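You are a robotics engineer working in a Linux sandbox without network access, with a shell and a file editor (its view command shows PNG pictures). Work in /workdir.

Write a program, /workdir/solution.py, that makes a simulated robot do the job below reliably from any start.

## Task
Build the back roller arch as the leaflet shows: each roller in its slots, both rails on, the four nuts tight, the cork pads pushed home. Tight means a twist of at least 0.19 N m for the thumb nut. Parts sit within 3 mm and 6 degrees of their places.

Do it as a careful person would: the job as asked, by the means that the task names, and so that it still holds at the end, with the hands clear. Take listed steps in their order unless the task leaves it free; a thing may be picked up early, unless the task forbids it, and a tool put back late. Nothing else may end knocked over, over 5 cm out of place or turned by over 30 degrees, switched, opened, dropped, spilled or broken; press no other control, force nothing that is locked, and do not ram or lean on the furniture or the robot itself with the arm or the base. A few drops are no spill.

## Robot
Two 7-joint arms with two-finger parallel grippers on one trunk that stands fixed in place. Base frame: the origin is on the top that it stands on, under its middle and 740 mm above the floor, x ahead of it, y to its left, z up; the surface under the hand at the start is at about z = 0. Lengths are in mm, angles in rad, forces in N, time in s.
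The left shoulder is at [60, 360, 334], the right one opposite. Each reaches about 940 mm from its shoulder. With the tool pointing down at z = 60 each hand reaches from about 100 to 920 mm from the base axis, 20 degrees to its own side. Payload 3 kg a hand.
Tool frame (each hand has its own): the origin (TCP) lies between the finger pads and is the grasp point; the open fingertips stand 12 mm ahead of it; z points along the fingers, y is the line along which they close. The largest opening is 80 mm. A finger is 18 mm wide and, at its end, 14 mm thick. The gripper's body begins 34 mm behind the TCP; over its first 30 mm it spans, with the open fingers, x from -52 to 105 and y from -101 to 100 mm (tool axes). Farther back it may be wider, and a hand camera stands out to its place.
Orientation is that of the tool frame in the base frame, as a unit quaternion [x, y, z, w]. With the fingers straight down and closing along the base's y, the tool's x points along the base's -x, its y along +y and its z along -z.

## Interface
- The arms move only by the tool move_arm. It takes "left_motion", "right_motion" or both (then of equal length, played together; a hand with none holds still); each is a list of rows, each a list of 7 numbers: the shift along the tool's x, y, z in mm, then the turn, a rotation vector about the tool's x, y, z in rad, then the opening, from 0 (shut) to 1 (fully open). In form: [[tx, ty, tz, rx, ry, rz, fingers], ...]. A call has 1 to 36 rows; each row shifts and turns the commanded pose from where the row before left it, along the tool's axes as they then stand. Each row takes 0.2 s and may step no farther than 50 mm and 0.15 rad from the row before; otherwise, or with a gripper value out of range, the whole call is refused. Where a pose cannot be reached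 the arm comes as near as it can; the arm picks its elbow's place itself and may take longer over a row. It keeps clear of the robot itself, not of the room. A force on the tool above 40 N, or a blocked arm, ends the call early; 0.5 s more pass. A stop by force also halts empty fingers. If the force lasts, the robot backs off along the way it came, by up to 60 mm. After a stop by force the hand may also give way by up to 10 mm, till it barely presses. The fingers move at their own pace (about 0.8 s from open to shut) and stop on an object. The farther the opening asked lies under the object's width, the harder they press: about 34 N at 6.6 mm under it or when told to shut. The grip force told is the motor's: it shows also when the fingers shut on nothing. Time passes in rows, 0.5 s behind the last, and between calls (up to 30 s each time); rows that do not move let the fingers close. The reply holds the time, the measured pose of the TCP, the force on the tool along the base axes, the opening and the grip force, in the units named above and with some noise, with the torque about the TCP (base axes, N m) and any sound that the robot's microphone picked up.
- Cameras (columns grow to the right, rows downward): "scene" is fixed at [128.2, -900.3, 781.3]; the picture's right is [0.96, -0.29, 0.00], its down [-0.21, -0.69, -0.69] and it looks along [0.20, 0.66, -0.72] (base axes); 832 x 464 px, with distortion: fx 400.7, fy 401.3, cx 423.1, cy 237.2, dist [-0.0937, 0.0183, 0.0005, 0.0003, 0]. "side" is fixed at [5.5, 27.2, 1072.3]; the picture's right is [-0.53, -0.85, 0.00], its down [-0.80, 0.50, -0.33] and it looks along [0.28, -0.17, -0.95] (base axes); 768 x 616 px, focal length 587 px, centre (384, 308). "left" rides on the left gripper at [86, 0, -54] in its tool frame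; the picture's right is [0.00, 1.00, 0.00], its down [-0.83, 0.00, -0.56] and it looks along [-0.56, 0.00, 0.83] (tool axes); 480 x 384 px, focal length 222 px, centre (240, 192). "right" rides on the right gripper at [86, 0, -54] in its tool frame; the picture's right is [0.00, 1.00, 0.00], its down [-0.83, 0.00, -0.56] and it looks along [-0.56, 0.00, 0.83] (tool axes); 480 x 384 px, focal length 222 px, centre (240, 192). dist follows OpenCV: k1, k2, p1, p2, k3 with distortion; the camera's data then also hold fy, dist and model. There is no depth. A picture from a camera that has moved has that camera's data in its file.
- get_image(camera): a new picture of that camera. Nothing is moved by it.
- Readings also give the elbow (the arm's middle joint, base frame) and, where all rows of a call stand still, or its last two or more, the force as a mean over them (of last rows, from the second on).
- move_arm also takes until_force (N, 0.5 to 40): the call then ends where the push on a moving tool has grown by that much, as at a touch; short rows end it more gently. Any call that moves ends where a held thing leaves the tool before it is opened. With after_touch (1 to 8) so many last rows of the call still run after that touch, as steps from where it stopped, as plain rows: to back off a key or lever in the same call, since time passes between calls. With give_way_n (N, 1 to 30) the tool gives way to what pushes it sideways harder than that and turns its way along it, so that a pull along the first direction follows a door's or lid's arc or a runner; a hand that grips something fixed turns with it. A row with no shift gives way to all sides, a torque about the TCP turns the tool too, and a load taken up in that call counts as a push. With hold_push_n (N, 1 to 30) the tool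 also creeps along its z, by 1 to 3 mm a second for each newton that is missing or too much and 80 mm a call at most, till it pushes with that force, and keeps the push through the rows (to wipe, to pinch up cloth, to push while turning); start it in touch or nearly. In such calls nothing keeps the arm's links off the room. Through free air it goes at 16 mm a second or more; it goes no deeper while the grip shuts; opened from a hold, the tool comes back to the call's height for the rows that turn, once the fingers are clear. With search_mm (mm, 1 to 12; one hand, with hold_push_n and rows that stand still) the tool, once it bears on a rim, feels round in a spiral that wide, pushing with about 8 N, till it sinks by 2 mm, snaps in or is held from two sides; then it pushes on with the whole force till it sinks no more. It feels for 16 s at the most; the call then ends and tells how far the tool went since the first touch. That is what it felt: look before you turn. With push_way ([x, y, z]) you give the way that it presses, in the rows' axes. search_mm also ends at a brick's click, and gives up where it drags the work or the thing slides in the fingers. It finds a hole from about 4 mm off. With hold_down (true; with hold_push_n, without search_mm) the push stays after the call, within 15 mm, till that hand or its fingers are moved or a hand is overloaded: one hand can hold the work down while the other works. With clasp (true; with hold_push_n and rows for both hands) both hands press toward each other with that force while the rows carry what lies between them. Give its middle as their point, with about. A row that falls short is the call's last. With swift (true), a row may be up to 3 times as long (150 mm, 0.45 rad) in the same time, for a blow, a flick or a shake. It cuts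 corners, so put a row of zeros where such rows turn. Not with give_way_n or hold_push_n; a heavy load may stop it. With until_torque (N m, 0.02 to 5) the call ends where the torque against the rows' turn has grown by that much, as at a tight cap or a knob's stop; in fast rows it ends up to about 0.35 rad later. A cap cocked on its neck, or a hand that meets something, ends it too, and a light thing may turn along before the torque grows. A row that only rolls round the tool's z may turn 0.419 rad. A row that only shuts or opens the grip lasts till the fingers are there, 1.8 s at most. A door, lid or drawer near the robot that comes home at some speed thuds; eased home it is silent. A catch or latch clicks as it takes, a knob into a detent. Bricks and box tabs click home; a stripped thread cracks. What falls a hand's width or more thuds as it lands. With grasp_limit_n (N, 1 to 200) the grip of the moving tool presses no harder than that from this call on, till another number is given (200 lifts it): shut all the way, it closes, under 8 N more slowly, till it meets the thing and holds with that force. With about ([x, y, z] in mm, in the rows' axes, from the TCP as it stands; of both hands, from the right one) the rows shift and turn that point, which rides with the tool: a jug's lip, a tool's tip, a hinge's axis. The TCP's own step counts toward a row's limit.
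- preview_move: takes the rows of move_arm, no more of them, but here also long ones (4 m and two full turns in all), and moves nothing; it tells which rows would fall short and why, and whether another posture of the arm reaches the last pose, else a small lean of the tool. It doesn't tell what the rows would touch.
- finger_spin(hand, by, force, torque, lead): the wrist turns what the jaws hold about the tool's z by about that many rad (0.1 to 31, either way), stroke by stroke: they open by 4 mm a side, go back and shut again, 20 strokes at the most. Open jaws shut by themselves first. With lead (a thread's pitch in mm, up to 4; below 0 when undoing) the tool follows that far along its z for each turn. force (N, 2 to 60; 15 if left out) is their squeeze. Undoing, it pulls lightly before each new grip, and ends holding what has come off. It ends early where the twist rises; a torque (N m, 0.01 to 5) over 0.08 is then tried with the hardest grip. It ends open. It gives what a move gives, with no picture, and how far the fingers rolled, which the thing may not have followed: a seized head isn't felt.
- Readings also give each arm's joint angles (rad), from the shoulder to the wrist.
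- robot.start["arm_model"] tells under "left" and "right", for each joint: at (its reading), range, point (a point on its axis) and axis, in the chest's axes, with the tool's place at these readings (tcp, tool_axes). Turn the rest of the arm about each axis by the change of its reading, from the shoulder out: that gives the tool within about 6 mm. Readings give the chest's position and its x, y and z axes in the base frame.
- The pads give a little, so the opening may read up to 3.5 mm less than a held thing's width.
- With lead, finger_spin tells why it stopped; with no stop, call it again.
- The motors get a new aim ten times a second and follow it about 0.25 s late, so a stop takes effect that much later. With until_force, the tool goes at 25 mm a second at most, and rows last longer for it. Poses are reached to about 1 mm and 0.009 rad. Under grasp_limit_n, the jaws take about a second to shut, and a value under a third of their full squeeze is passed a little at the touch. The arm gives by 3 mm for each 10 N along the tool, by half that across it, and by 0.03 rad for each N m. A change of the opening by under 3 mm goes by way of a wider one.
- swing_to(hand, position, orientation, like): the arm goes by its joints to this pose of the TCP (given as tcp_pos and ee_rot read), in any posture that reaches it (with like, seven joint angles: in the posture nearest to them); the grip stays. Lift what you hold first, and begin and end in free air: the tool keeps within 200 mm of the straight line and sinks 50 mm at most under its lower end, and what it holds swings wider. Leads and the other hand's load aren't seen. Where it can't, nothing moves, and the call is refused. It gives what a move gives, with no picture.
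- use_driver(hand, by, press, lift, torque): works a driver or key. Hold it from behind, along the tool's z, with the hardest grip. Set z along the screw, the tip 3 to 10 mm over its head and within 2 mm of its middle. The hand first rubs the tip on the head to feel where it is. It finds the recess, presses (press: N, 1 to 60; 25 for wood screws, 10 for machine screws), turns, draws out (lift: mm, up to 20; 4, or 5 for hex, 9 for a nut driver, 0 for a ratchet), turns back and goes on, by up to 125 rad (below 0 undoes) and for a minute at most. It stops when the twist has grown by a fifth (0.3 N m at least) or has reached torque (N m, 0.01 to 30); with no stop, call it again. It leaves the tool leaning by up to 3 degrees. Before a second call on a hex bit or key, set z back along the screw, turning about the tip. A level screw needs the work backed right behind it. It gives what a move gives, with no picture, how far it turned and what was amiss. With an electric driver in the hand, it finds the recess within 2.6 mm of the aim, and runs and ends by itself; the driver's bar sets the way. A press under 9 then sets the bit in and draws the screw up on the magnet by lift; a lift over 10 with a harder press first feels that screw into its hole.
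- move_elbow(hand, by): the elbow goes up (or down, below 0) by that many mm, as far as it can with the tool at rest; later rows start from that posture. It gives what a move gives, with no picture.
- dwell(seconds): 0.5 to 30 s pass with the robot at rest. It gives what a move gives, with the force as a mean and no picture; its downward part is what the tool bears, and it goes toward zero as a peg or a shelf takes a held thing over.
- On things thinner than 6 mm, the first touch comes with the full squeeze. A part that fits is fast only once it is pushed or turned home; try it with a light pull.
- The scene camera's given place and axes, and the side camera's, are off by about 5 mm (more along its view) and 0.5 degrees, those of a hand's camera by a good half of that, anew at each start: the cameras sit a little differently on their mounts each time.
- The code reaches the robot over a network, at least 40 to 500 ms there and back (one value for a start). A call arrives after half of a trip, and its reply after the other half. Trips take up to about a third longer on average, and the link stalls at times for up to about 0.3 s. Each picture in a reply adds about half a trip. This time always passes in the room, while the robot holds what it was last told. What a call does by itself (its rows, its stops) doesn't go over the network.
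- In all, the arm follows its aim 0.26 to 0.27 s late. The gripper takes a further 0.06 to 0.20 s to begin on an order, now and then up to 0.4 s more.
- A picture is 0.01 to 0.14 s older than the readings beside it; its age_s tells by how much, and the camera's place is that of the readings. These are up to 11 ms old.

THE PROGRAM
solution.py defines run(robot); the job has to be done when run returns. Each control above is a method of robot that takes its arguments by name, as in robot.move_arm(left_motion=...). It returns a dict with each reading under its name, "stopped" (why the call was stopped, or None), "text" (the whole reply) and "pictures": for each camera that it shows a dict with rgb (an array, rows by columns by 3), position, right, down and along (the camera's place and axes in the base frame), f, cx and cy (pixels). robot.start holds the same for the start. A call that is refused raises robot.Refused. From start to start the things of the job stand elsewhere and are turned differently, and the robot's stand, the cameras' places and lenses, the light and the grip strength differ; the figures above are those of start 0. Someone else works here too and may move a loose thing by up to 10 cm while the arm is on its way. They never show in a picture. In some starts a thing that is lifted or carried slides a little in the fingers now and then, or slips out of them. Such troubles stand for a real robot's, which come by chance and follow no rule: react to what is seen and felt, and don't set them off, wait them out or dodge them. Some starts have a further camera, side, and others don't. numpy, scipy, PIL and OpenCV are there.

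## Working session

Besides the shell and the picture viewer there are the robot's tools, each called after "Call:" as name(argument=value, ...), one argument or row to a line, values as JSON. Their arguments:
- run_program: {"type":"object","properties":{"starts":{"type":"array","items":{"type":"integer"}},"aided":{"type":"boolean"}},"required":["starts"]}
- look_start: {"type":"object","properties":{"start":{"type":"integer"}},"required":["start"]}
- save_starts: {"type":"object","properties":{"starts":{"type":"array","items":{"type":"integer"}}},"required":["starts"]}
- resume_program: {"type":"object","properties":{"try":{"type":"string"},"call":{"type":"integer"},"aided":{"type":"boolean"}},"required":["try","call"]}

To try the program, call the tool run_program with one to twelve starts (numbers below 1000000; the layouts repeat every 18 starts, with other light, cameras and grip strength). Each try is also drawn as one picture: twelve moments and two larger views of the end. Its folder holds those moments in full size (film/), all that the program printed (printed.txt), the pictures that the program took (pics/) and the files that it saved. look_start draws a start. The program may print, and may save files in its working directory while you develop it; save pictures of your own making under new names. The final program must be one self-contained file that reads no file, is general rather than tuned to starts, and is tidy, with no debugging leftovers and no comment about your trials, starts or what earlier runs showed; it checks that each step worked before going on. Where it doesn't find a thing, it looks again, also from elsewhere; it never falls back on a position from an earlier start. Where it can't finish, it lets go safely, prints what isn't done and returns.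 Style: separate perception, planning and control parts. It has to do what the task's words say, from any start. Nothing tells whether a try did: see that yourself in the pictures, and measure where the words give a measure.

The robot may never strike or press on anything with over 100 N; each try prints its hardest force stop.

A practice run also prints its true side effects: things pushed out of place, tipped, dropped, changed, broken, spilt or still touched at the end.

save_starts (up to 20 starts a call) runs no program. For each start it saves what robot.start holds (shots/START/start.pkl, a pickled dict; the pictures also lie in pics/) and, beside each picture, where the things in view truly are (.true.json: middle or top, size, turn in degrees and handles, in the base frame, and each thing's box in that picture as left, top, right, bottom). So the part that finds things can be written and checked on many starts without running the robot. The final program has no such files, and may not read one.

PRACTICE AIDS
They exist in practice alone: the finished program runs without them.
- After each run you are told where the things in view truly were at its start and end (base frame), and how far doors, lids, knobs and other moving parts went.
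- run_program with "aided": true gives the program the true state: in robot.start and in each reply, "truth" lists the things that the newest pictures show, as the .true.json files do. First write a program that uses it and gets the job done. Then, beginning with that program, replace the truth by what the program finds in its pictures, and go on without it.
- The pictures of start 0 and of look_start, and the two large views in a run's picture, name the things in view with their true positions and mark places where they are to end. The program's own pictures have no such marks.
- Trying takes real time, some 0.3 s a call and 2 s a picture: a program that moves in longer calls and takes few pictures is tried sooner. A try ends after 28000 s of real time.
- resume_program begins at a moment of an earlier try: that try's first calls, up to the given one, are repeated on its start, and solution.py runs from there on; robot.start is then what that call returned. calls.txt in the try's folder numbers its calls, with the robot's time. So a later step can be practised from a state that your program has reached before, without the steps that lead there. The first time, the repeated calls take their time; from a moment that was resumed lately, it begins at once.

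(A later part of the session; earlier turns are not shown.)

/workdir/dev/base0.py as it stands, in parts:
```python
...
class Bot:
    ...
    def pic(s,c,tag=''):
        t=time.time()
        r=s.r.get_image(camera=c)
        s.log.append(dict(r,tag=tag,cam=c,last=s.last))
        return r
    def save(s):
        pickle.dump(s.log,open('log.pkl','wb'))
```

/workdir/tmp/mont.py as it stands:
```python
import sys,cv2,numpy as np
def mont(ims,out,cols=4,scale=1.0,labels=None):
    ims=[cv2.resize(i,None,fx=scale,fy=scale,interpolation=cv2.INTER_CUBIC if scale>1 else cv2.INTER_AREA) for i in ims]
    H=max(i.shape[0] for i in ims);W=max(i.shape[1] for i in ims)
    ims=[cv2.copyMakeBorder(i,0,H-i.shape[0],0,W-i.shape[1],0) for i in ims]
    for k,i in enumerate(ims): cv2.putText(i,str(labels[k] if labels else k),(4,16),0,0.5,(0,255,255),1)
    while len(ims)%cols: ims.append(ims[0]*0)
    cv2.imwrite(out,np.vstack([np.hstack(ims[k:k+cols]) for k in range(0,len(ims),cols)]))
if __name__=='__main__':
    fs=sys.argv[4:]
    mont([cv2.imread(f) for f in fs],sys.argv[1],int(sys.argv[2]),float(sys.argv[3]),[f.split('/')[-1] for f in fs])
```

View /workdir/tmp/m.png

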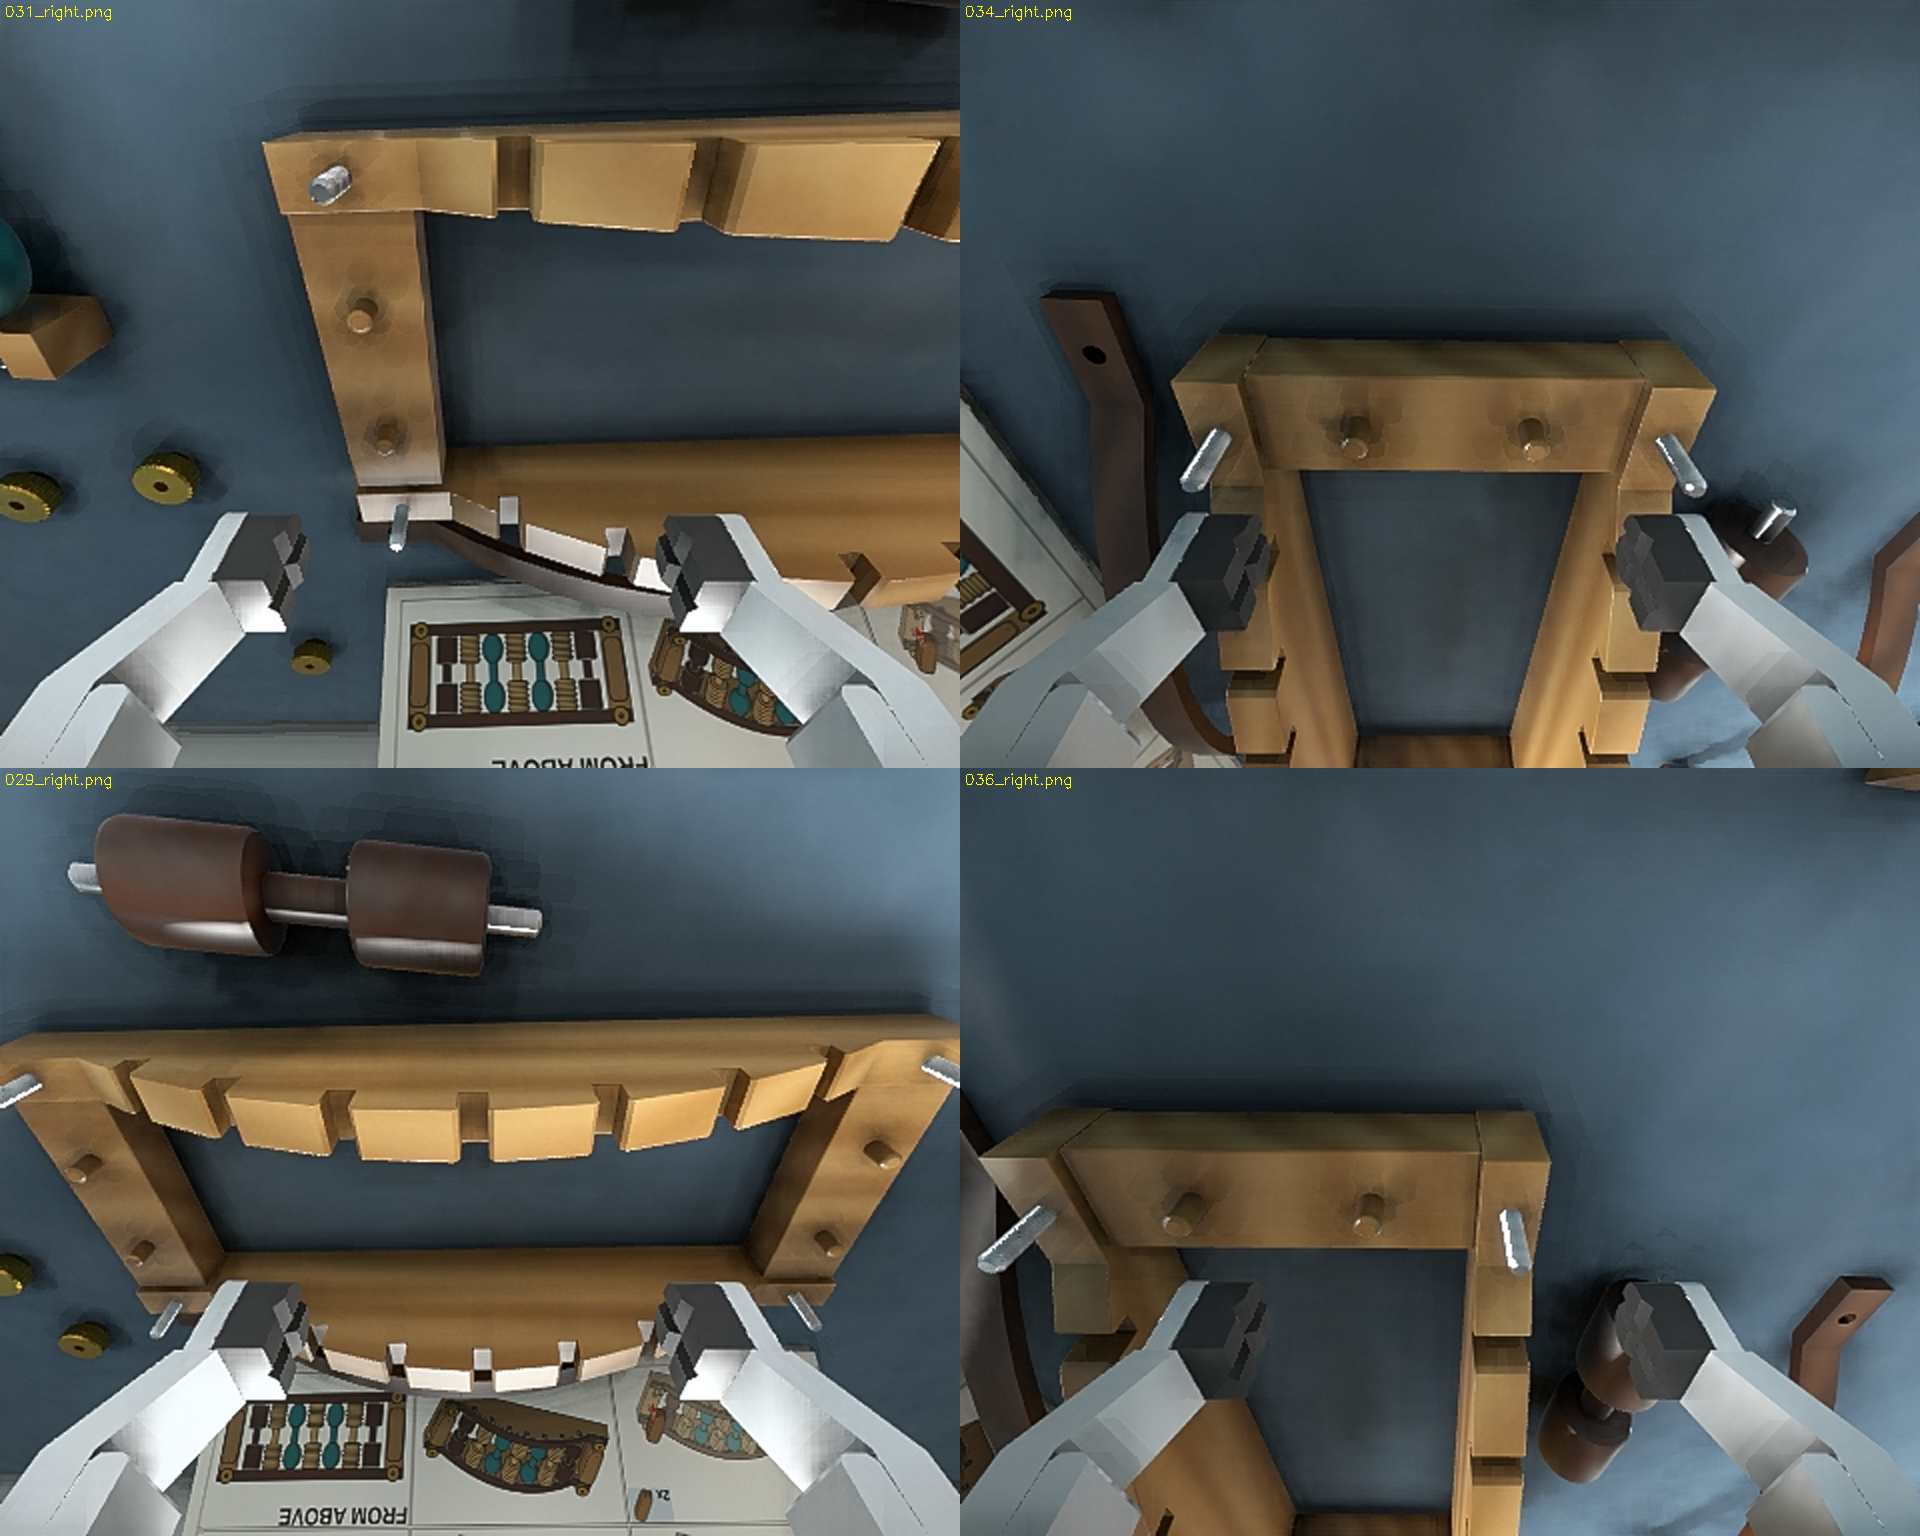

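```bash
cd /workdir; cat > dev/kin0.py <<'E'

def unit(v):
    v = np.asarray(v, float)
    return v / np.maximum(np.linalg.norm(v, axis=-1, keepdims=True), 1e-12)

def dot(a, b):
    return np.sum(a * b, axis=-1)

def pose(position=(0, 0, 0), rotation=None):
    out = np.eye(4)
    out[:3, 3] = position
    if rotation is not None:
        out[:3, :3] = rotation
    return out

class Kinematics:
    """Forward and inverse kinematics of one arm, in the angles that the robot reads."""
    UPPER, OFFSET, FORE, WRIST, HAND = 316.0, 82.5, 384.0, 88.0, 207.0
    ZERO = np.array([0, 0, 0, 0, 0, np.pi, 0])

    def __init__(self, model, chest):
        self.shoulder = np.array(chest, float) + model['point'][0]
        self.low, self.high = np.array(model['range'], float).T
        mirror = np.sign(model['axis'][0][2])
        self.sign = np.array([mirror, 1, mirror, -1, mirror, -1, mirror])
        half = np.pi / 2
        self.links = [(0, 0, 0), (0, 0, -half), (0, self.UPPER, half), (self.OFFSET, 0, half),
                      (-self.OFFSET, self.FORE, -half), (0, 0, half), (self.WRIST, self.HAND, half)]

    def frames(self, joints):
        """Poses of the seven links, (..., 7, 4, 4); the last one is the tool's."""
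        angles = np.asarray(joints, float) * self.sign + self.ZERO
        out = np.empty(angles.shape + (4, 4))
        frame = pose(self.shoulder)
        for i, (a, d, twist) in enumerate(self.links):
            c, s, ct, st = np.cos(angles[..., i]), np.sin(angles[..., i]), np.cos(twist), np.sin(twist)
            step = np.zeros(c.shape + (4, 4))
            step[..., 0, 0], step[..., 0, 1] = c, -s
            step[..., 1, 0], step[..., 1, 1] = s * ct, c * ct
            step[..., 2, 0], step[..., 2, 1] = s * st, c * st
            step[..., :, 2], step[..., :, 3] = (0, -st, ct, 0), (a, -st * d, ct * d, 1)
            frame = frame @ step
            out[..., i, :, :] = frame
        return out

    def tool(self, joints):
        return self.frames(joints)[..., 6, :, :]

    def postures(self, tool, step=0.03):
        """All postures that put the tool at this pose, sampled along the last joint."""
        last = np.arange(self.low[6], self.high[6], step) * self.sign[6]
        x7, y7, z7 = tool[:3, :3].T
        last = np.tile(last, 2)
        branch = np.repeat([1, -1], len(last) // 2)
        x6 = np.cos(last)[:, None] * x7 - np.sin(last)[:, None] * y7
        y6 = -z7
        z6 = np.cross(x6, y6)
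        wrist = tool[:3, 3] - self.HAND * z7 - self.WRIST * x6 - self.shoulder
        span = np.linalg.norm(wrist, axis=1)
        out = wrist / span[:, None]
        upper, fore = np.hypot(self.UPPER, self.OFFSET), np.hypot(self.FORE, self.OFFSET)
        upper_skew, fore_skew = np.arctan2(self.OFFSET, self.UPPER), np.arctan2(self.OFFSET, self.FORE)
        with np.errstate(invalid='ignore'):
            at_elbow = np.arccos((upper ** 2 + fore ** 2 - span ** 2) / (2 * upper * fore))
            at_wrist = np.arccos((fore ** 2 + span ** 2 - upper ** 2) / (2 * fore * span)) + fore_skew
            a, b = dot(out, x6), dot(out, y6)
            q6 = np.arctan2(a, b) + branch * np.arccos(np.cos(at_wrist) / np.hypot(a, b))
        q4 = at_elbow - np.pi - upper_skew - fore_skew
        z5 = np.sin(q6)[:, None] * x6 + np.cos(q6)[:, None] * y6
        x5 = np.cos(q6)[:, None] * x6 - np.sin(q6)[:, None] * y6
        x4 = -unit(out - dot(out, z5)[:, None] * z5)
        z4 = np.cross(x4, z5)
        q5 = np.arctan2(-dot(x5, z4), dot(x5, x4))
        z3 = np.sin(q4)[:, None] * x4 + np.cos(q4)[:, None] * z5
        x3 = np.cos(q4)[:, None] * x4 - np.sin(q4)[:, None] * z5
        found = []
        for lean in (1, -1):
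            q1 = np.arctan2(lean * z3[:, 1], lean * z3[:, 0])
            q2 = lean * np.arccos(np.clip(z3[:, 2], -1, 1))
            z2 = np.stack([-np.sin(q1), np.cos(q1), 0 * q1], axis=1)
            q3 = np.arctan2(dot(x3, z2), dot(x3, np.cross(z2, z3)))
            found.append(np.stack([q1, q2, q3, q4, q5, q6 % (2 * np.pi), last], axis=1))
        joints = (np.vstack(found) - self.ZERO) * self.sign
        return joints[np.all((joints >= self.low) & (joints <= self.high), axis=1)]
E
cat dev/base0.py dev/kin0.py - > tmp/t.py <<'E'
np.set_printoptions(precision=3,suppress=True,linewidth=150)
d=pickle.load(open('/workdir/shots/0/start.pkl','rb'))
K={h:Kinematics(d['arm_model'][h],[0,0,334]) for h in('left','right')}
L=pickle.load(open('/workdir/runs/003_start0/log.pkl','rb'))
for l in L[::2]:
    c=l['cam'];q=np.array(l['last'][c+'_joint angles'])
    R=Rot.from_quat(l['last'][c+'_ee_rot']).as_matrix();t=np.array(l['last'][c+'_tcp_pos'])
    T=K[c].tool(q)
    t0=time.time();Q=K[c].postures(T);t0=time.time()-t0
    print(c,T[:3,3]-t,Rot.from_matrix(R.T@T[:3,:3]).as_rotvec(),len(Q),np.abs(Q-q).max(1).min().round(3),np.abs(K[c].tool(Q)-T).max().round(5),round(t0,4),K[c].frames(q)[3,:3,3]-l['last'][c+'_elbow'])
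for i in range(0,18,3):
    d=pickle.load(open(f'/workdir/shots/{i}/start.pkl','rb'))
    print(d['chest position'],d['arm_model']['left']['point'][0],[(c,p['f'],p['cx'],p['rgb'].shape,p.get('dist')) for c,p in d['pictures'].items() if c in('left','right')],[(Rot.from_quat(d[c+'_ee_rot']).inv().apply(d['pictures'][c]['position']-d[c+'_tcp_pos']),d['pictures'][c]['along']) for c in K])
E
python3 tmp/t.py
```

```text
left [ 0.115 -0.211  0.132] [-0.    -0.001  3.141] 147 0.01 0.0 0.0009 [-1.442 -0.421  1.178]
left [ 0.293 -0.053  0.035] [0.001 0.001 3.141] 124 0.236 0.0 0.0005 [ 1.479 -1.691  0.585]
left [ 0.184  0.443 -0.092] [-0.     0.002  3.139] 156 0.023 0.0 0.0005 [ 0.     0.216 -1.355]
left [-0.117 -0.264 -0.001] [ 0.001 -0.    -3.14 ] 121 0.014 0.0 0.0005 [-1.224  0.092 -1.615]
left [-0.168  0.308 -0.274] [-0.002  0.005  3.141] 135 0.027 0.0 0.0004 [-2.669 -2.178  1.946]
right [ 0.909 -0.045  0.671] [ 0.005 -0.001 -3.14 ] 117 0.021 0.0 0.0004 [-0.107 -0.942  0.747]
right [ 0.188  0.095 -0.168] [-0.003  0.001  3.14 ] 155 0.004 0.0 0.0004 [-1.159  0.632 -1.036]
right [ 0.387 -0.035  0.165] [ 0.001 -0.001  3.141] 119 0.011 0.0 0.0004 [-0.828 -0.84  -1.898]
right [ 0.196  0.585 -0.137] [0.001 0.002 3.14 ] 119 0.015 0.0 0.0004 [-0.31   2.378  1.014]
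right [-0.039 -0.716  0.272] [ 0.    -0.001  3.141] 134 0.149 0.0 0.0004 [2.324 0.698 1.437]
right [ 0.161  0.351 -0.068] [ 0.001  0.    -3.14 ] 120 0.01 0.0 0.0004 [ 0.765  2.891 -0.193]
[0.1, 0.1, 333.9] [60.0, 360.0, 0.0] [('right', 222.4, 240.0, (384, 480, 3), None), ('left', 222.4, 240.0, (384, 480, 3), None)] [(array([ 86.5,   0.3, -53.6]), array([ 0.562,  0.   , -0.827])), (array([ 85.9,   0.3, -53.8]), array([ 0.562,  0.   , -0.827]))]
[0.0, -0.1, 334.1] [60.0, 360.0, 0.0] [('right', 222.4, 240.0, (384, 480, 3), None), ('left', 222.4, 240.0, (384, 480, 3), None)] [(array([ 86.1,   0.6, -53.7]), array([ 0.561,  0.002, -0.828])), (array([ 85.6,   0.1, -54. ]), array([ 0.561,  0.003, -0.828]))]
[-0.0, 0.1, 334.1] [60.0, 360.0, 0.0] [('right', 222.4, 240.0, (384, 480, 3), None), ('left', 222.4, 240.0, (384, 480, 3), None)] [(array([ 85.6,  -0.3, -53.6]), array([ 0.561,  0.001, -0.827])), (array([ 86.2,  -0.6, -53.8]), array([ 0.561,  0.   , -0.828]))]
[-0.1, 0.1, 334.0] [60.0, 360.0, 0.0] [('right', 222.4, 240.0, (384, 480, 3), None), ('left', 222.4, 240.0, (384, 480, 3), None)] [(array([ 85.8,   0.3, -53.8]), array([ 0.562,  0.   , -0.827])), (array([ 85.7,  -0.1, -53.7]), array([ 0.562, -0.   , -0.827]))]
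[-0.1, 0.2, 333.9] [60.0, 360.0, 0.0] [('right', 222.4, 240.0, (384, 480, 3), None), ('left', 222.4, 240.0, (384, 480, 3), None)] [(array([ 85.6,   0.5, -53.3]), array([ 0.563,  0.   , -0.827])), (array([ 85.4  ,  -0.129, -53.8  ]), array([ 0.563,  0.   , -0.827]))]
[0.0, 0.1, 334.0] [60.0, 360.0, 0.0] [('right', 222.4, 240.0, (384, 480, 3), None), ('left', 222.4, 240.0, (384, 480, 3), None)] [(array([ 86.4,   0.5, -53.3]), array([ 0.562,  0.   , -0.827])), (array([ 86. ,   0.7, -53.9]), array([ 0.562,  0.   , -0.827]))]
```

```bash
cd /workdir; sed -i 's/ZERO = np.array(\[0, 0, 0, 0, 0, np.pi, 0\])/ZERO = np.array([0, 0, 0, 0, 0, np.pi, np.pi])/; s/self.high\[6\], step) \* self.sign\[6\]/self.high[6], step) * self.sign[6] + self.ZERO[6]/' dev/kin0.py
cat > dev/base1.py <<'E'
np.set_printoptions(precision=3,suppress=True,linewidth=170)
LOG=open('log.txt','w')
def P(*a): print(*a,file=LOG,flush=True)
class Bot1(Bot):
    def __init__(s,robot):
        Bot.__init__(s,robot)
        s.K={h:Kinematics(robot.start['arm_model'][h],[0,0,334]) for h in('left','right')}
        s.cmd={h:s.meas(h) for h in s.K}
    def meas(s,h): return Bot.pose(s,h)
    def pose(s,h): return s.cmd[h]
    def rep(s,h,tag,t0):
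        p,R=s.cmd[h]; q,Q=s.meas(h)
        P(tag,h[0],'t',s.last['t'],p.round(1),'err',(q-p).round(1),(Rot.from_matrix(Q@R.T).as_rotvec()*1000).round(0),'F',s.last[h+'_force'],'M',s.last[h+'_wrist_torque'],'gap',s.last[h+'_finger_gap'],round(time.time()-t0,1),s.last['stopped'] or '')
    def go(s,h,p,R=None,step=45,still=0,**k):
        t0=time.time()
        p=np.array(p,float)
        if R is None: R=s.pose(h)[1]
        rows=s.rows(h,p,R,step)+[[0,0,0,0,0,0,s.open[h]]]*still
        for i in range(0,len(rows),36):
            s.last=s.r.move_arm(**{h+'_motion':rows[i:i+36]},**k)
            if s.last['stopped']: break
        s.cmd[h]=(p,R)
        s.rep(h,'go',t0)
        if s.last['stopped']: s.cmd[h]=s.meas(h)
    def still(s,h,n=2):
        t0=time.time()
        s.last=s.r.move_arm(**{h+'_motion':[[0,0,0,0,0,0,s.open[h]]]*n}); s.rep(h,'still',t0)
    def grip(s,h,mm,n=1,**k):
        t0=time.time();s.open[h]=mm/80
        s.last=s.r.move_arm(**{h+'_motion':[[0,0,0,0,0,0,mm/80]]*n},**k); s.rep(h,'grip',t0)
    def swing(s,h,p,R,q3=0.0):
        t0=time.time()
        K=s.K[h];p=np.array(p,float);Q=K.postures(pose(p,R),0.01)
        if len(Q)==0: P('no posture',p); return False
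        m=np.minimum(Q-K.low,K.high-Q)
        c=(Q[:,2]-q3)**2+0.1*Q[:,0]**2+(np.maximum(0,0.15-m)**2).sum(1)*100
        q=Q[np.argmin(c)];q0=np.array(s.last[h+'_joint angles'])
        try: s.last=s.r.swing_to(hand=h,position=p.tolist(),orientation=Rot.from_matrix(R).as_quat().tolist(),like=q.tolist())
        except s.r.Refused as e: P('REFUSED',p,q,e); return False
        s.cmd[h]=(p,R); s.rep(h,'swing',t0); P('    want',q,'dq',np.array(s.last[h+'_joint angles'])-q,'travel',np.abs(q-q0).max().round(2))
        return True
    def look(s,h,target,dist,yaw,off,tag=''):
        """camera aimed at target; off = angle of the view from straight down"""
        R=tool(yaw,34.2-off+10); a=R@np.array([-0.41,0,0.912])
        p=np.array(target)-a*dist-R@np.array([86,0,-53.7])
        if s.swing(h,p,R): s.still(h,1); s.pic(h,tag)
E
cat dev/base0.py dev/kin0.py dev/base1.py - > solution.py <<'E'

def run(robot):
    b=Bot1(robot)
    b.go('left',[500,-50,350]); b.still('left',1); b.still('left',1); b.still('left',5)
    b.swing('left',[380,330,330],tool(0,0)); P(b.last['text'][-300:]); b.still('left',1); b.still('left',1)
    b.swing('left',[380,330,330],tool(0,0),0.8); b.swing('left',[380,330,330],tool(0,0),-0.5)
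    F=[348,-170,40]
    for tg,d,y,o in [(F,330,0,0),(F,260,30,0),(F,260,0,30),(F,280,90,10),(F,280,90,40),(F,300,150,25),(F,280,-40,20),([348,-280,30],200,45,20),([348,-60,30],200,45,20)]:
        b.look('right',tg,d,y,o,'frame')
    b.swing('right',[380,-560,300],tool(0,0))
    for tg,d,y,o in [(F,330,0,0),(F,260,-30,0),(F,260,0,40),(F,280,-90,10),(F,280,-90,45),(F,300,-170,25),(F,280,60,30),([348,-60,30],190,-90,30),([348,-60,30],200,-45,20)]:
        b.look('left',tg,d,y,o,'frame')
    for tg,d,y,o in [([134,-98,30],280,-170,25),([134,-98,30],260,-180,50),([137,20,20],200,-120,25),([137,60,10],170,-90,25)]:
        b.look('left',tg,d,y,o,'rail')
    b.swing('left',[347,288,150],tool(-4,0)); b.grip('left',50)
    b.go('left',[347,288,60]); b.still('left');b.pic('left','pad')
    b.go('left',[347,288,17]); b.still('left'); b.grip('left',0); b.still('left'); b.pic('left','held')
    b.go('left',[347,288,150])
    b.swing('left',[380,-20,300],tool(0,0))
    b.look('right',[380,-20,295],200,90,90,'padside')
    b.swing('left',[380,-20,300],tool(-90,0)); b.still('left'); b.pic('right','padside')
    b.swing('left',[380,-20,300],tool(-90,-50)); b.still('left'); b.pic('right','padside')
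    b.save()
E
```

```text
(no output)
```

Call:
run_program(
  starts=[0],
  aided=true,
)

```text
start 0: the program ran to its end; ended at 107 s after 87 calls; force stops 0; side effects: none; picture: runs/004_start0/film.png
truly, at the start (base frame, mm): arch frame middle [348.0, -170.0, 37.0], turned -88.0 degrees; smooth roller middle [275.0, 159.0, 24.0], turned -90.0 degrees; ridged roller middle [275.0, 215.0, 24.0], turned -90.0 degrees; ball roller middle [275.0, -463.0, 24.0], turned -94.0 degrees; ridged roller middle [272.0, -518.0, 24.0], turned -94.0 degrees; ball roller middle [275.0, 103.0, 24.0], turned -90.0 degrees; ridged roller middle [265.0, -630.0, 24.0], turned -94.0 degrees; smooth roller middle [228.0, -224.0, 18.0], turned 175.0 degrees; curved rail middle [134.0, -98.0, 26.0], turned -91.0 degrees; cork pad middle [347.0, 288.0, 14.0], turned 86.0 degrees; curved rail middle [465.0, -180.0, 26.0], turned -90.0 degrees; cork pad middle [449.0, 217.0, 14.0], turned 26.0 degrees; thumb nut middle [421.0, -448.0, 8.0], turned 95.0 degrees; thumb nut middle [433.0, -521.0, 8.0], turned 73.0 degrees; thumb nut middle [598.0, -417.0, 8.0], turned -152.0 degrees; thumb nut middle [487.0, -432.0, 8.0], turned -139.0 degrees
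truly, at the end (base frame, mm): arch frame middle [348.0, -170.0, 37.0], turned -88.0 degrees; smooth roller middle [275.0, 159.0, 24.0], turned -90.0 degrees; ridged roller middle [275.0, 215.0, 24.0], turned -90.0 degrees; ball roller middle [275.0, -463.0, 24.0], turned -94.0 degrees; ridged roller middle [272.0, -518.0, 24.0], turned -94.0 degrees; ball roller middle [275.0, 103.0, 24.0], turned -90.0 degrees; ridged roller middle [265.0, -630.0, 24.0], turned -94.0 degrees; smooth roller middle [228.0, -224.0, 18.0], turned 175.0 degrees; curved rail middle [134.0, -98.0, 26.0], turned -91.0 degrees; cork pad middle [347.0, 380.0, 14.0], turned -141.0 degrees; curved rail middle [465.0, -180.0, 26.0], turned -90.0 degrees; cork pad middle [449.0, 217.0, 14.0], turned 26.0 degrees; thumb nut middle [421.0, -448.0, 8.0], turned 95.0 degrees; thumb nut middle [433.0, -521.0, 8.0], turned 73.0 degrees; thumb nut middle [598.0, -417.0, 8.0], turned -152.0 degrees; thumb nut middle [487.0, -432.0, 8.0], turned -139.0 degrees
```

```bash
cd /workdir; R=$(ls -d runs/* | tail -1); grep -v '^still' $R/log.txt | cut -c1-170 | sed 's/ M \[[^]]*\]//; s/gap 80.0//; s/  */ /g' | head -40; grep '^still' $R/log.txt | head -8 | sed 's/ M \[[^]]*\]//; s/gap 80.0//; s/  */ /g'; grep -E 'REFUSED|no post' $R/log.txt
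```

```text
go l t 1.2 [500. -50. 350.] err [-1.1 -0.3 1.2] [-2. -4. 0.] F [0.3, 0.0, 0.5] 0.7 
swing l t 6.6 [380. 330. 330.] err [-0.1 0.3 -0.1] [-2. -2. 0.] F [0.8, 0.0, -0.8] 0.7 
 want [ 0.091 -0.731 0.002 2.738 0.001 1.135 0.092] dq [-0.004 -0. 0.001 0. 0.004 -0.002 -0.003] travel 0.91
]
right_wrist_torque: [0.01, 0.01, 0.0]
right_finger_gap: 80.0
right_gripper_force: 0.0
right_joint angles: [-0.447, -0.363, 0.014, 2.478, 0.005, 1.026, -0.438]
right_elbow: [32.1, -345.7, 659.0]
chest position: [0.0, 0.1, 333.9]
chest axes: [[1.0, 0.0002, 0.0], [-0.0002, 1.0, 0.0], [0.0, 0.0, 1.0]]
swing l t 10.2 [380. 330. 330.] err [-0.1 -0.3 0.2] [ 4. 2. -2.] F [0.2, 0.3, -0.4] 0.7 
 want [-0.718 -0.96 0.704 2.7 0.58 1.317 -0.428] dq [ 0.055 0.033 -0.039 0.004 -0.044 -0.027 0.041] travel 0.8
swing l t 12.9 [380. 330. 330.] err [-0.3 0.1 0. ] [ 2. -2. 0.] F [-0.4, -0.1, -0.3] 0.8 
 want [ 0.579 -0.805 -0.441 2.725 -0.337 1.192 0.392] dq [-0.036 0.009 0.033 0.003 0.023 -0.009 -0.02 ] travel 1.24
swing r t 15.0 [ 485. -170. 251.6] err [-0.4 -0.1 -0.5] [0. 2. 0.] F [-0.2, -0.1, -0.1] 1.2 
 want [0.315 0.303 0.003 1.876 0.221 1.705 0.262] dq [-0.025 0.001 0.028 0.002 -0.005 -0.002 0.007] travel 0.76
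swing r t 17.1 [ 446. -113.4 185.9] err [ 0.2 -0.1 0.1] [-0. 1. -2.] F [-0.4, -0.1, 0.4] 0.5 
 want [0.498 0.402 0.065 1.907 0.006 1.604 0.042] dq [-0.018 0.001 0.019 -0.003 -0.006 0.003 0.005] travel 0.22
swing r t 19.9 [ 373. -170. 222.9] err [-0. -0.2 0. ] [-2. 1. -2.] F [-0.5, 1.0, 0.0] 0.7 
 want [ 0.472 -0.263 0.025 2.631 0.147 0.997 0.402] dq [-0.025 0.001 0.027 -0.001 0.008 0.003 -0.004] travel 0.72
swing r t 23.1 [348. -80.5 223. ] err [-0.3 -0.1 -0.2] [-1. -1. 5.] F [0.2, -0.4, -0.7] 0.8 
 want [-0.092 0.002 1.018 2.349 -0.36 1.306 -0.458] dq [ 0.134 -0.002 -0.133 0.004 -0. -0.002 -0.003] travel 0.97
swing r t 26.4 [ 348. -184. 243.2] err [ 0.1 -0. -0.1] [ 1. 4. -0.] F [0.5, 1.2, 0.4] 0.6 
 want [ 0.529 -0.51 0.047 2.817 -0.051 0.875 -0.968] dq [ 0.005 0.002 -0.007 -0.002 -0. 0.001 -0.001] travel 0.84
swing r t 28.9 [ 315.6 -151.3 259.8] err [-0.4 -0.1 0.3] [0. 2. 4.] F [0.1, -0.3, 0.7] 0.4 
 want [ 0.798 -0.639 0.014 2.898 -0.429 0.848 -1.528] dq [-0. -0.002 0. 0.001 0.003 -0.002 -0.008] travel 0.56
swing r t 33.6 [ 391.2 -206.3 235.7] err [ 0.2 0.3 -0. ] [-3. 1. -0.] F [-0.4, -0.2, 0.6] 1.0 
 want [ 0.237 -0.275 0.048 2.619 0.411 1.081 0.732] dq [ 0.013 0.001 -0.011 -0.001 -0.006 -0.001 0.008] travel 2.27
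swing r t 36.5 [ 387.9 -240.1 145.8] err [ 0.3 0.2 -0.2] [-0. 3. 4.] F [0.0, 0.5, 0.6] 0.7 
 want [ 0.377 -0.026 0.036 2.611 -0.182 0.961 -0.238] dq [-0.056 0.003 0.055 -0.003 0.002 0.001 -0.005] travel 0.98
swing r t 39.7 [387.9 -20.1 145.8] err [ 0.4 -1. 0.1] [ 2. -1. -3.] F [0.4, 0.3, -0.7] 0.7 
 want [ 0.711 0.288 0.092 2.164 -0.02 1.114 0.032] dq [ 0.001 -0.004 -0.005 0.004 0.003 -0.002 -0.002] travel 0.45
swing r t 44.2 [ 380. -560. 300.] err [-0.3 -0.3 0.3] [ 4. -2. 0.] F [-0.3, 0.1, -0.1] 0.8 
 want [-0.512 -0.49 -0.046 2.649 -0.026 0.982 -0.538] dq [-0.012 0. 0.009 -0. 0.01 0.002 -0.01 ] travel 1.23
swing l t 48.1 [ 485. -170. 251.6] err [-0.4 -0.2 -0.6] [-2. -1. -4.] F [-0.7, -0.6, 0.7] 1.0 
 want [0.709 0.998 0.046 0.767 0.491 1.947 0.792] dq [-0.011 0. 0.024 0.003 -0.018 -0.004 0.002] travel 1.96
no posture [ 445.952 -226.553 185.857]
swing l t 51.7 [ 340.9 -170. 224.4] err [ 0. -0.2 -0.5] [-2. 1. 4.] F [-0.4, 0.4, 0.3] 0.9 
 want [0.976 0.292 0.098 1.965 0.045 0.922 1.042] dq [ 0.012 -0.001 -0.012 0.002 0.006 -0.004 -0. ] travel 1.2
still l t 2.0 [500. -50. 350.] err [-0.6 -0.4 1.1] [0. 0. 0.] F [-0.8, -0.1, -0.5] 0.4 
still l t 2.8 [500. -50. 350.] err [-0.6 -0.4 1.1] [0. 0. 0.] F [-1.0, -0.6, 0.1] 0.3 
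still l t 4.3 [500. -50. 350.] err [-0.6 -0.4 1.1] [0. 0. 0.] F [-0.8, 0.0, 0.6] 0.5 
still l t 7.4 [380. 330. 330.] err [-0.1 0.3 -0.2] [0. 0. 0.] F [0.4, -0.6, -0.6] 0.7 
still l t 8.2 [380. 330. 330.] err [-0.1 0.3 -0.2] [0. 0. 0.] F [-1.2, 0.3, 0.1] 0.2 
still r t 15.8 [ 485. -170. 251.6] err [-0.2 -0.2 -0.2] [ 3. -1. -3.] F [0.2, 0.2, -0.4] 0.3 
still r t 17.9 [ 446. -113.4 185.9] err [0.1 0.1 0. ] [ 2. 2. -3.] F [-0.6, 0.1, 0.5] 0.3 
still r t 20.7 [ 373. -170. 222.9] err [ 0.1 -0.1 0. ] [-2. 1. 0.] F [-0.5, -0.5, -0.6] 0.3 
no posture [ 445.952 -226.553  185.857]
no posture [ 348.    -259.53   222.977]
REFUSED [  95.473 -104.793  229.914] [ 1.4   -0.057  0.188  2.419 -0.415  0.888 -1.098] it found no way there; nothing moved
REFUSED [113.949 -19.926 140.226] [ 1.095  0.018  0.395  2.582 -0.262  0.84  -0.398] it found no way there; nothing moved
```

```bash
cd /workdir; tail -22 runs/004_start0/log.txt | cut -c1-150 | sed 's/ M \[[^]]*\]//; s/  */ /g' | grep -v want; python3 tmp/mont.py tmp/m.png 5 0.8 $(ls runs/004_start0/pics/*.png | grep -v 000_ )
```

```text
still l t 81.3 [137. 11.3 100.3] err [-0.1 0.1 -0.2] [-1. -1. -0.] F [-1.3, -0.2, -0.5] gap 80.0 0.2 
swing l t 85.2 [347. 288. 150.] err [0.1 0.2 0.1] [-6. -2. 2.] F [-0.2, -0.5, -0.5] gap 80.0 1.3 
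grip l t 86.2 [347. 288. 150.] err [0.1 0.2 0. ] [-6. -2. 2.] F [0.2, 0.5, 0.1] gap 50.0 0.3 
go l t 87.5 [347. 288. 60.] err [-0.2 1.1 -1.4] [-2. -4. -0.] F [0.3, 0.5, 0.1] gap 50.0 0.4 
still l t 88.4 [347. 288. 60.] err [-0.5 1. -1.4] [-4. -2. -0.] F [0.1, -0.3, 0.4] gap 50.0 0.6 
go l t 89.4 [347. 288. 17.] err [-1.7 1. -0.6] [-4. -2. -0.] F [-0.6, -0.9, 0.1] gap 50.0 0.3 
still l t 90.3 [347. 288. 17.] err [-1.5 0.9 -0.1] [-4. -2. -0.] F [0.0, 0.8, -0.4] gap 50.0 0.3 
grip l t 92.0 [347. 288. 17.] err [-1.6 0.9 -0.1] [-4. -2. -0.] F [-0.1, -0.1, 0.3] gap 33.3 0.8 
still l t 93.0 [347. 288. 17.] err [-1.6 0.9 -0.1] [-4. -2. -0.] F [-0.1, 0.8, 0.2] gap 33.3 0.5 
go l t 94.7 [347. 288. 150.] err [-0.5 0.2 -0.2] [ 2. -2. -0.] F [0.1, 0.4, 0.1] gap 26.8 1.1 
swing l t 95.8 [380. -20. 300.] err [ -29.1 294.1 -144.2] [-20. -2. -84.] F [0.0, 0.3, -0.1] gap 0.0 0.7 stopped (left hand)
swing r t 98.1 [ 380. -109.5 387.6] err [-0.3 -0. 0.5] [-2. 0. 3.] F [-0.4, -0.4, 0.2] gap 80.0 0.8 
still r t 98.8 [ 380. -109.5 387.6] err [0.2 0.3 0.3] [-2. 3. 3.] F [0.4, 0.0, -0.1] gap 80.0 0.6 
swing l t 102.0 [380. -20. 300.] err [ 0.1 -0.3 -0.4] [ 3. 0. -0.] F [0.1, 0.0, 0.6] gap 0.0 0.8 
still l t 103.0 [380. -20. 300.] err [ 0.1 -0.2 -0.3] [ 1. 1. -0.] F [0.0, -0.3, -0.3] gap 0.0 0.3 
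swing l t 105.8 [380. -20. 300.] err [-0.4 0.5 0. ] [2. 3. 3.] F [0.2, 0.0, 0.8] gap 0.0 0.7 
still l t 106.8 [380. -20. 300.] err [-0.4 0.3 -0.1] [3. 4. 3.] F [-0.4, 0.4, 0.8] gap 0.0 0.5 
```

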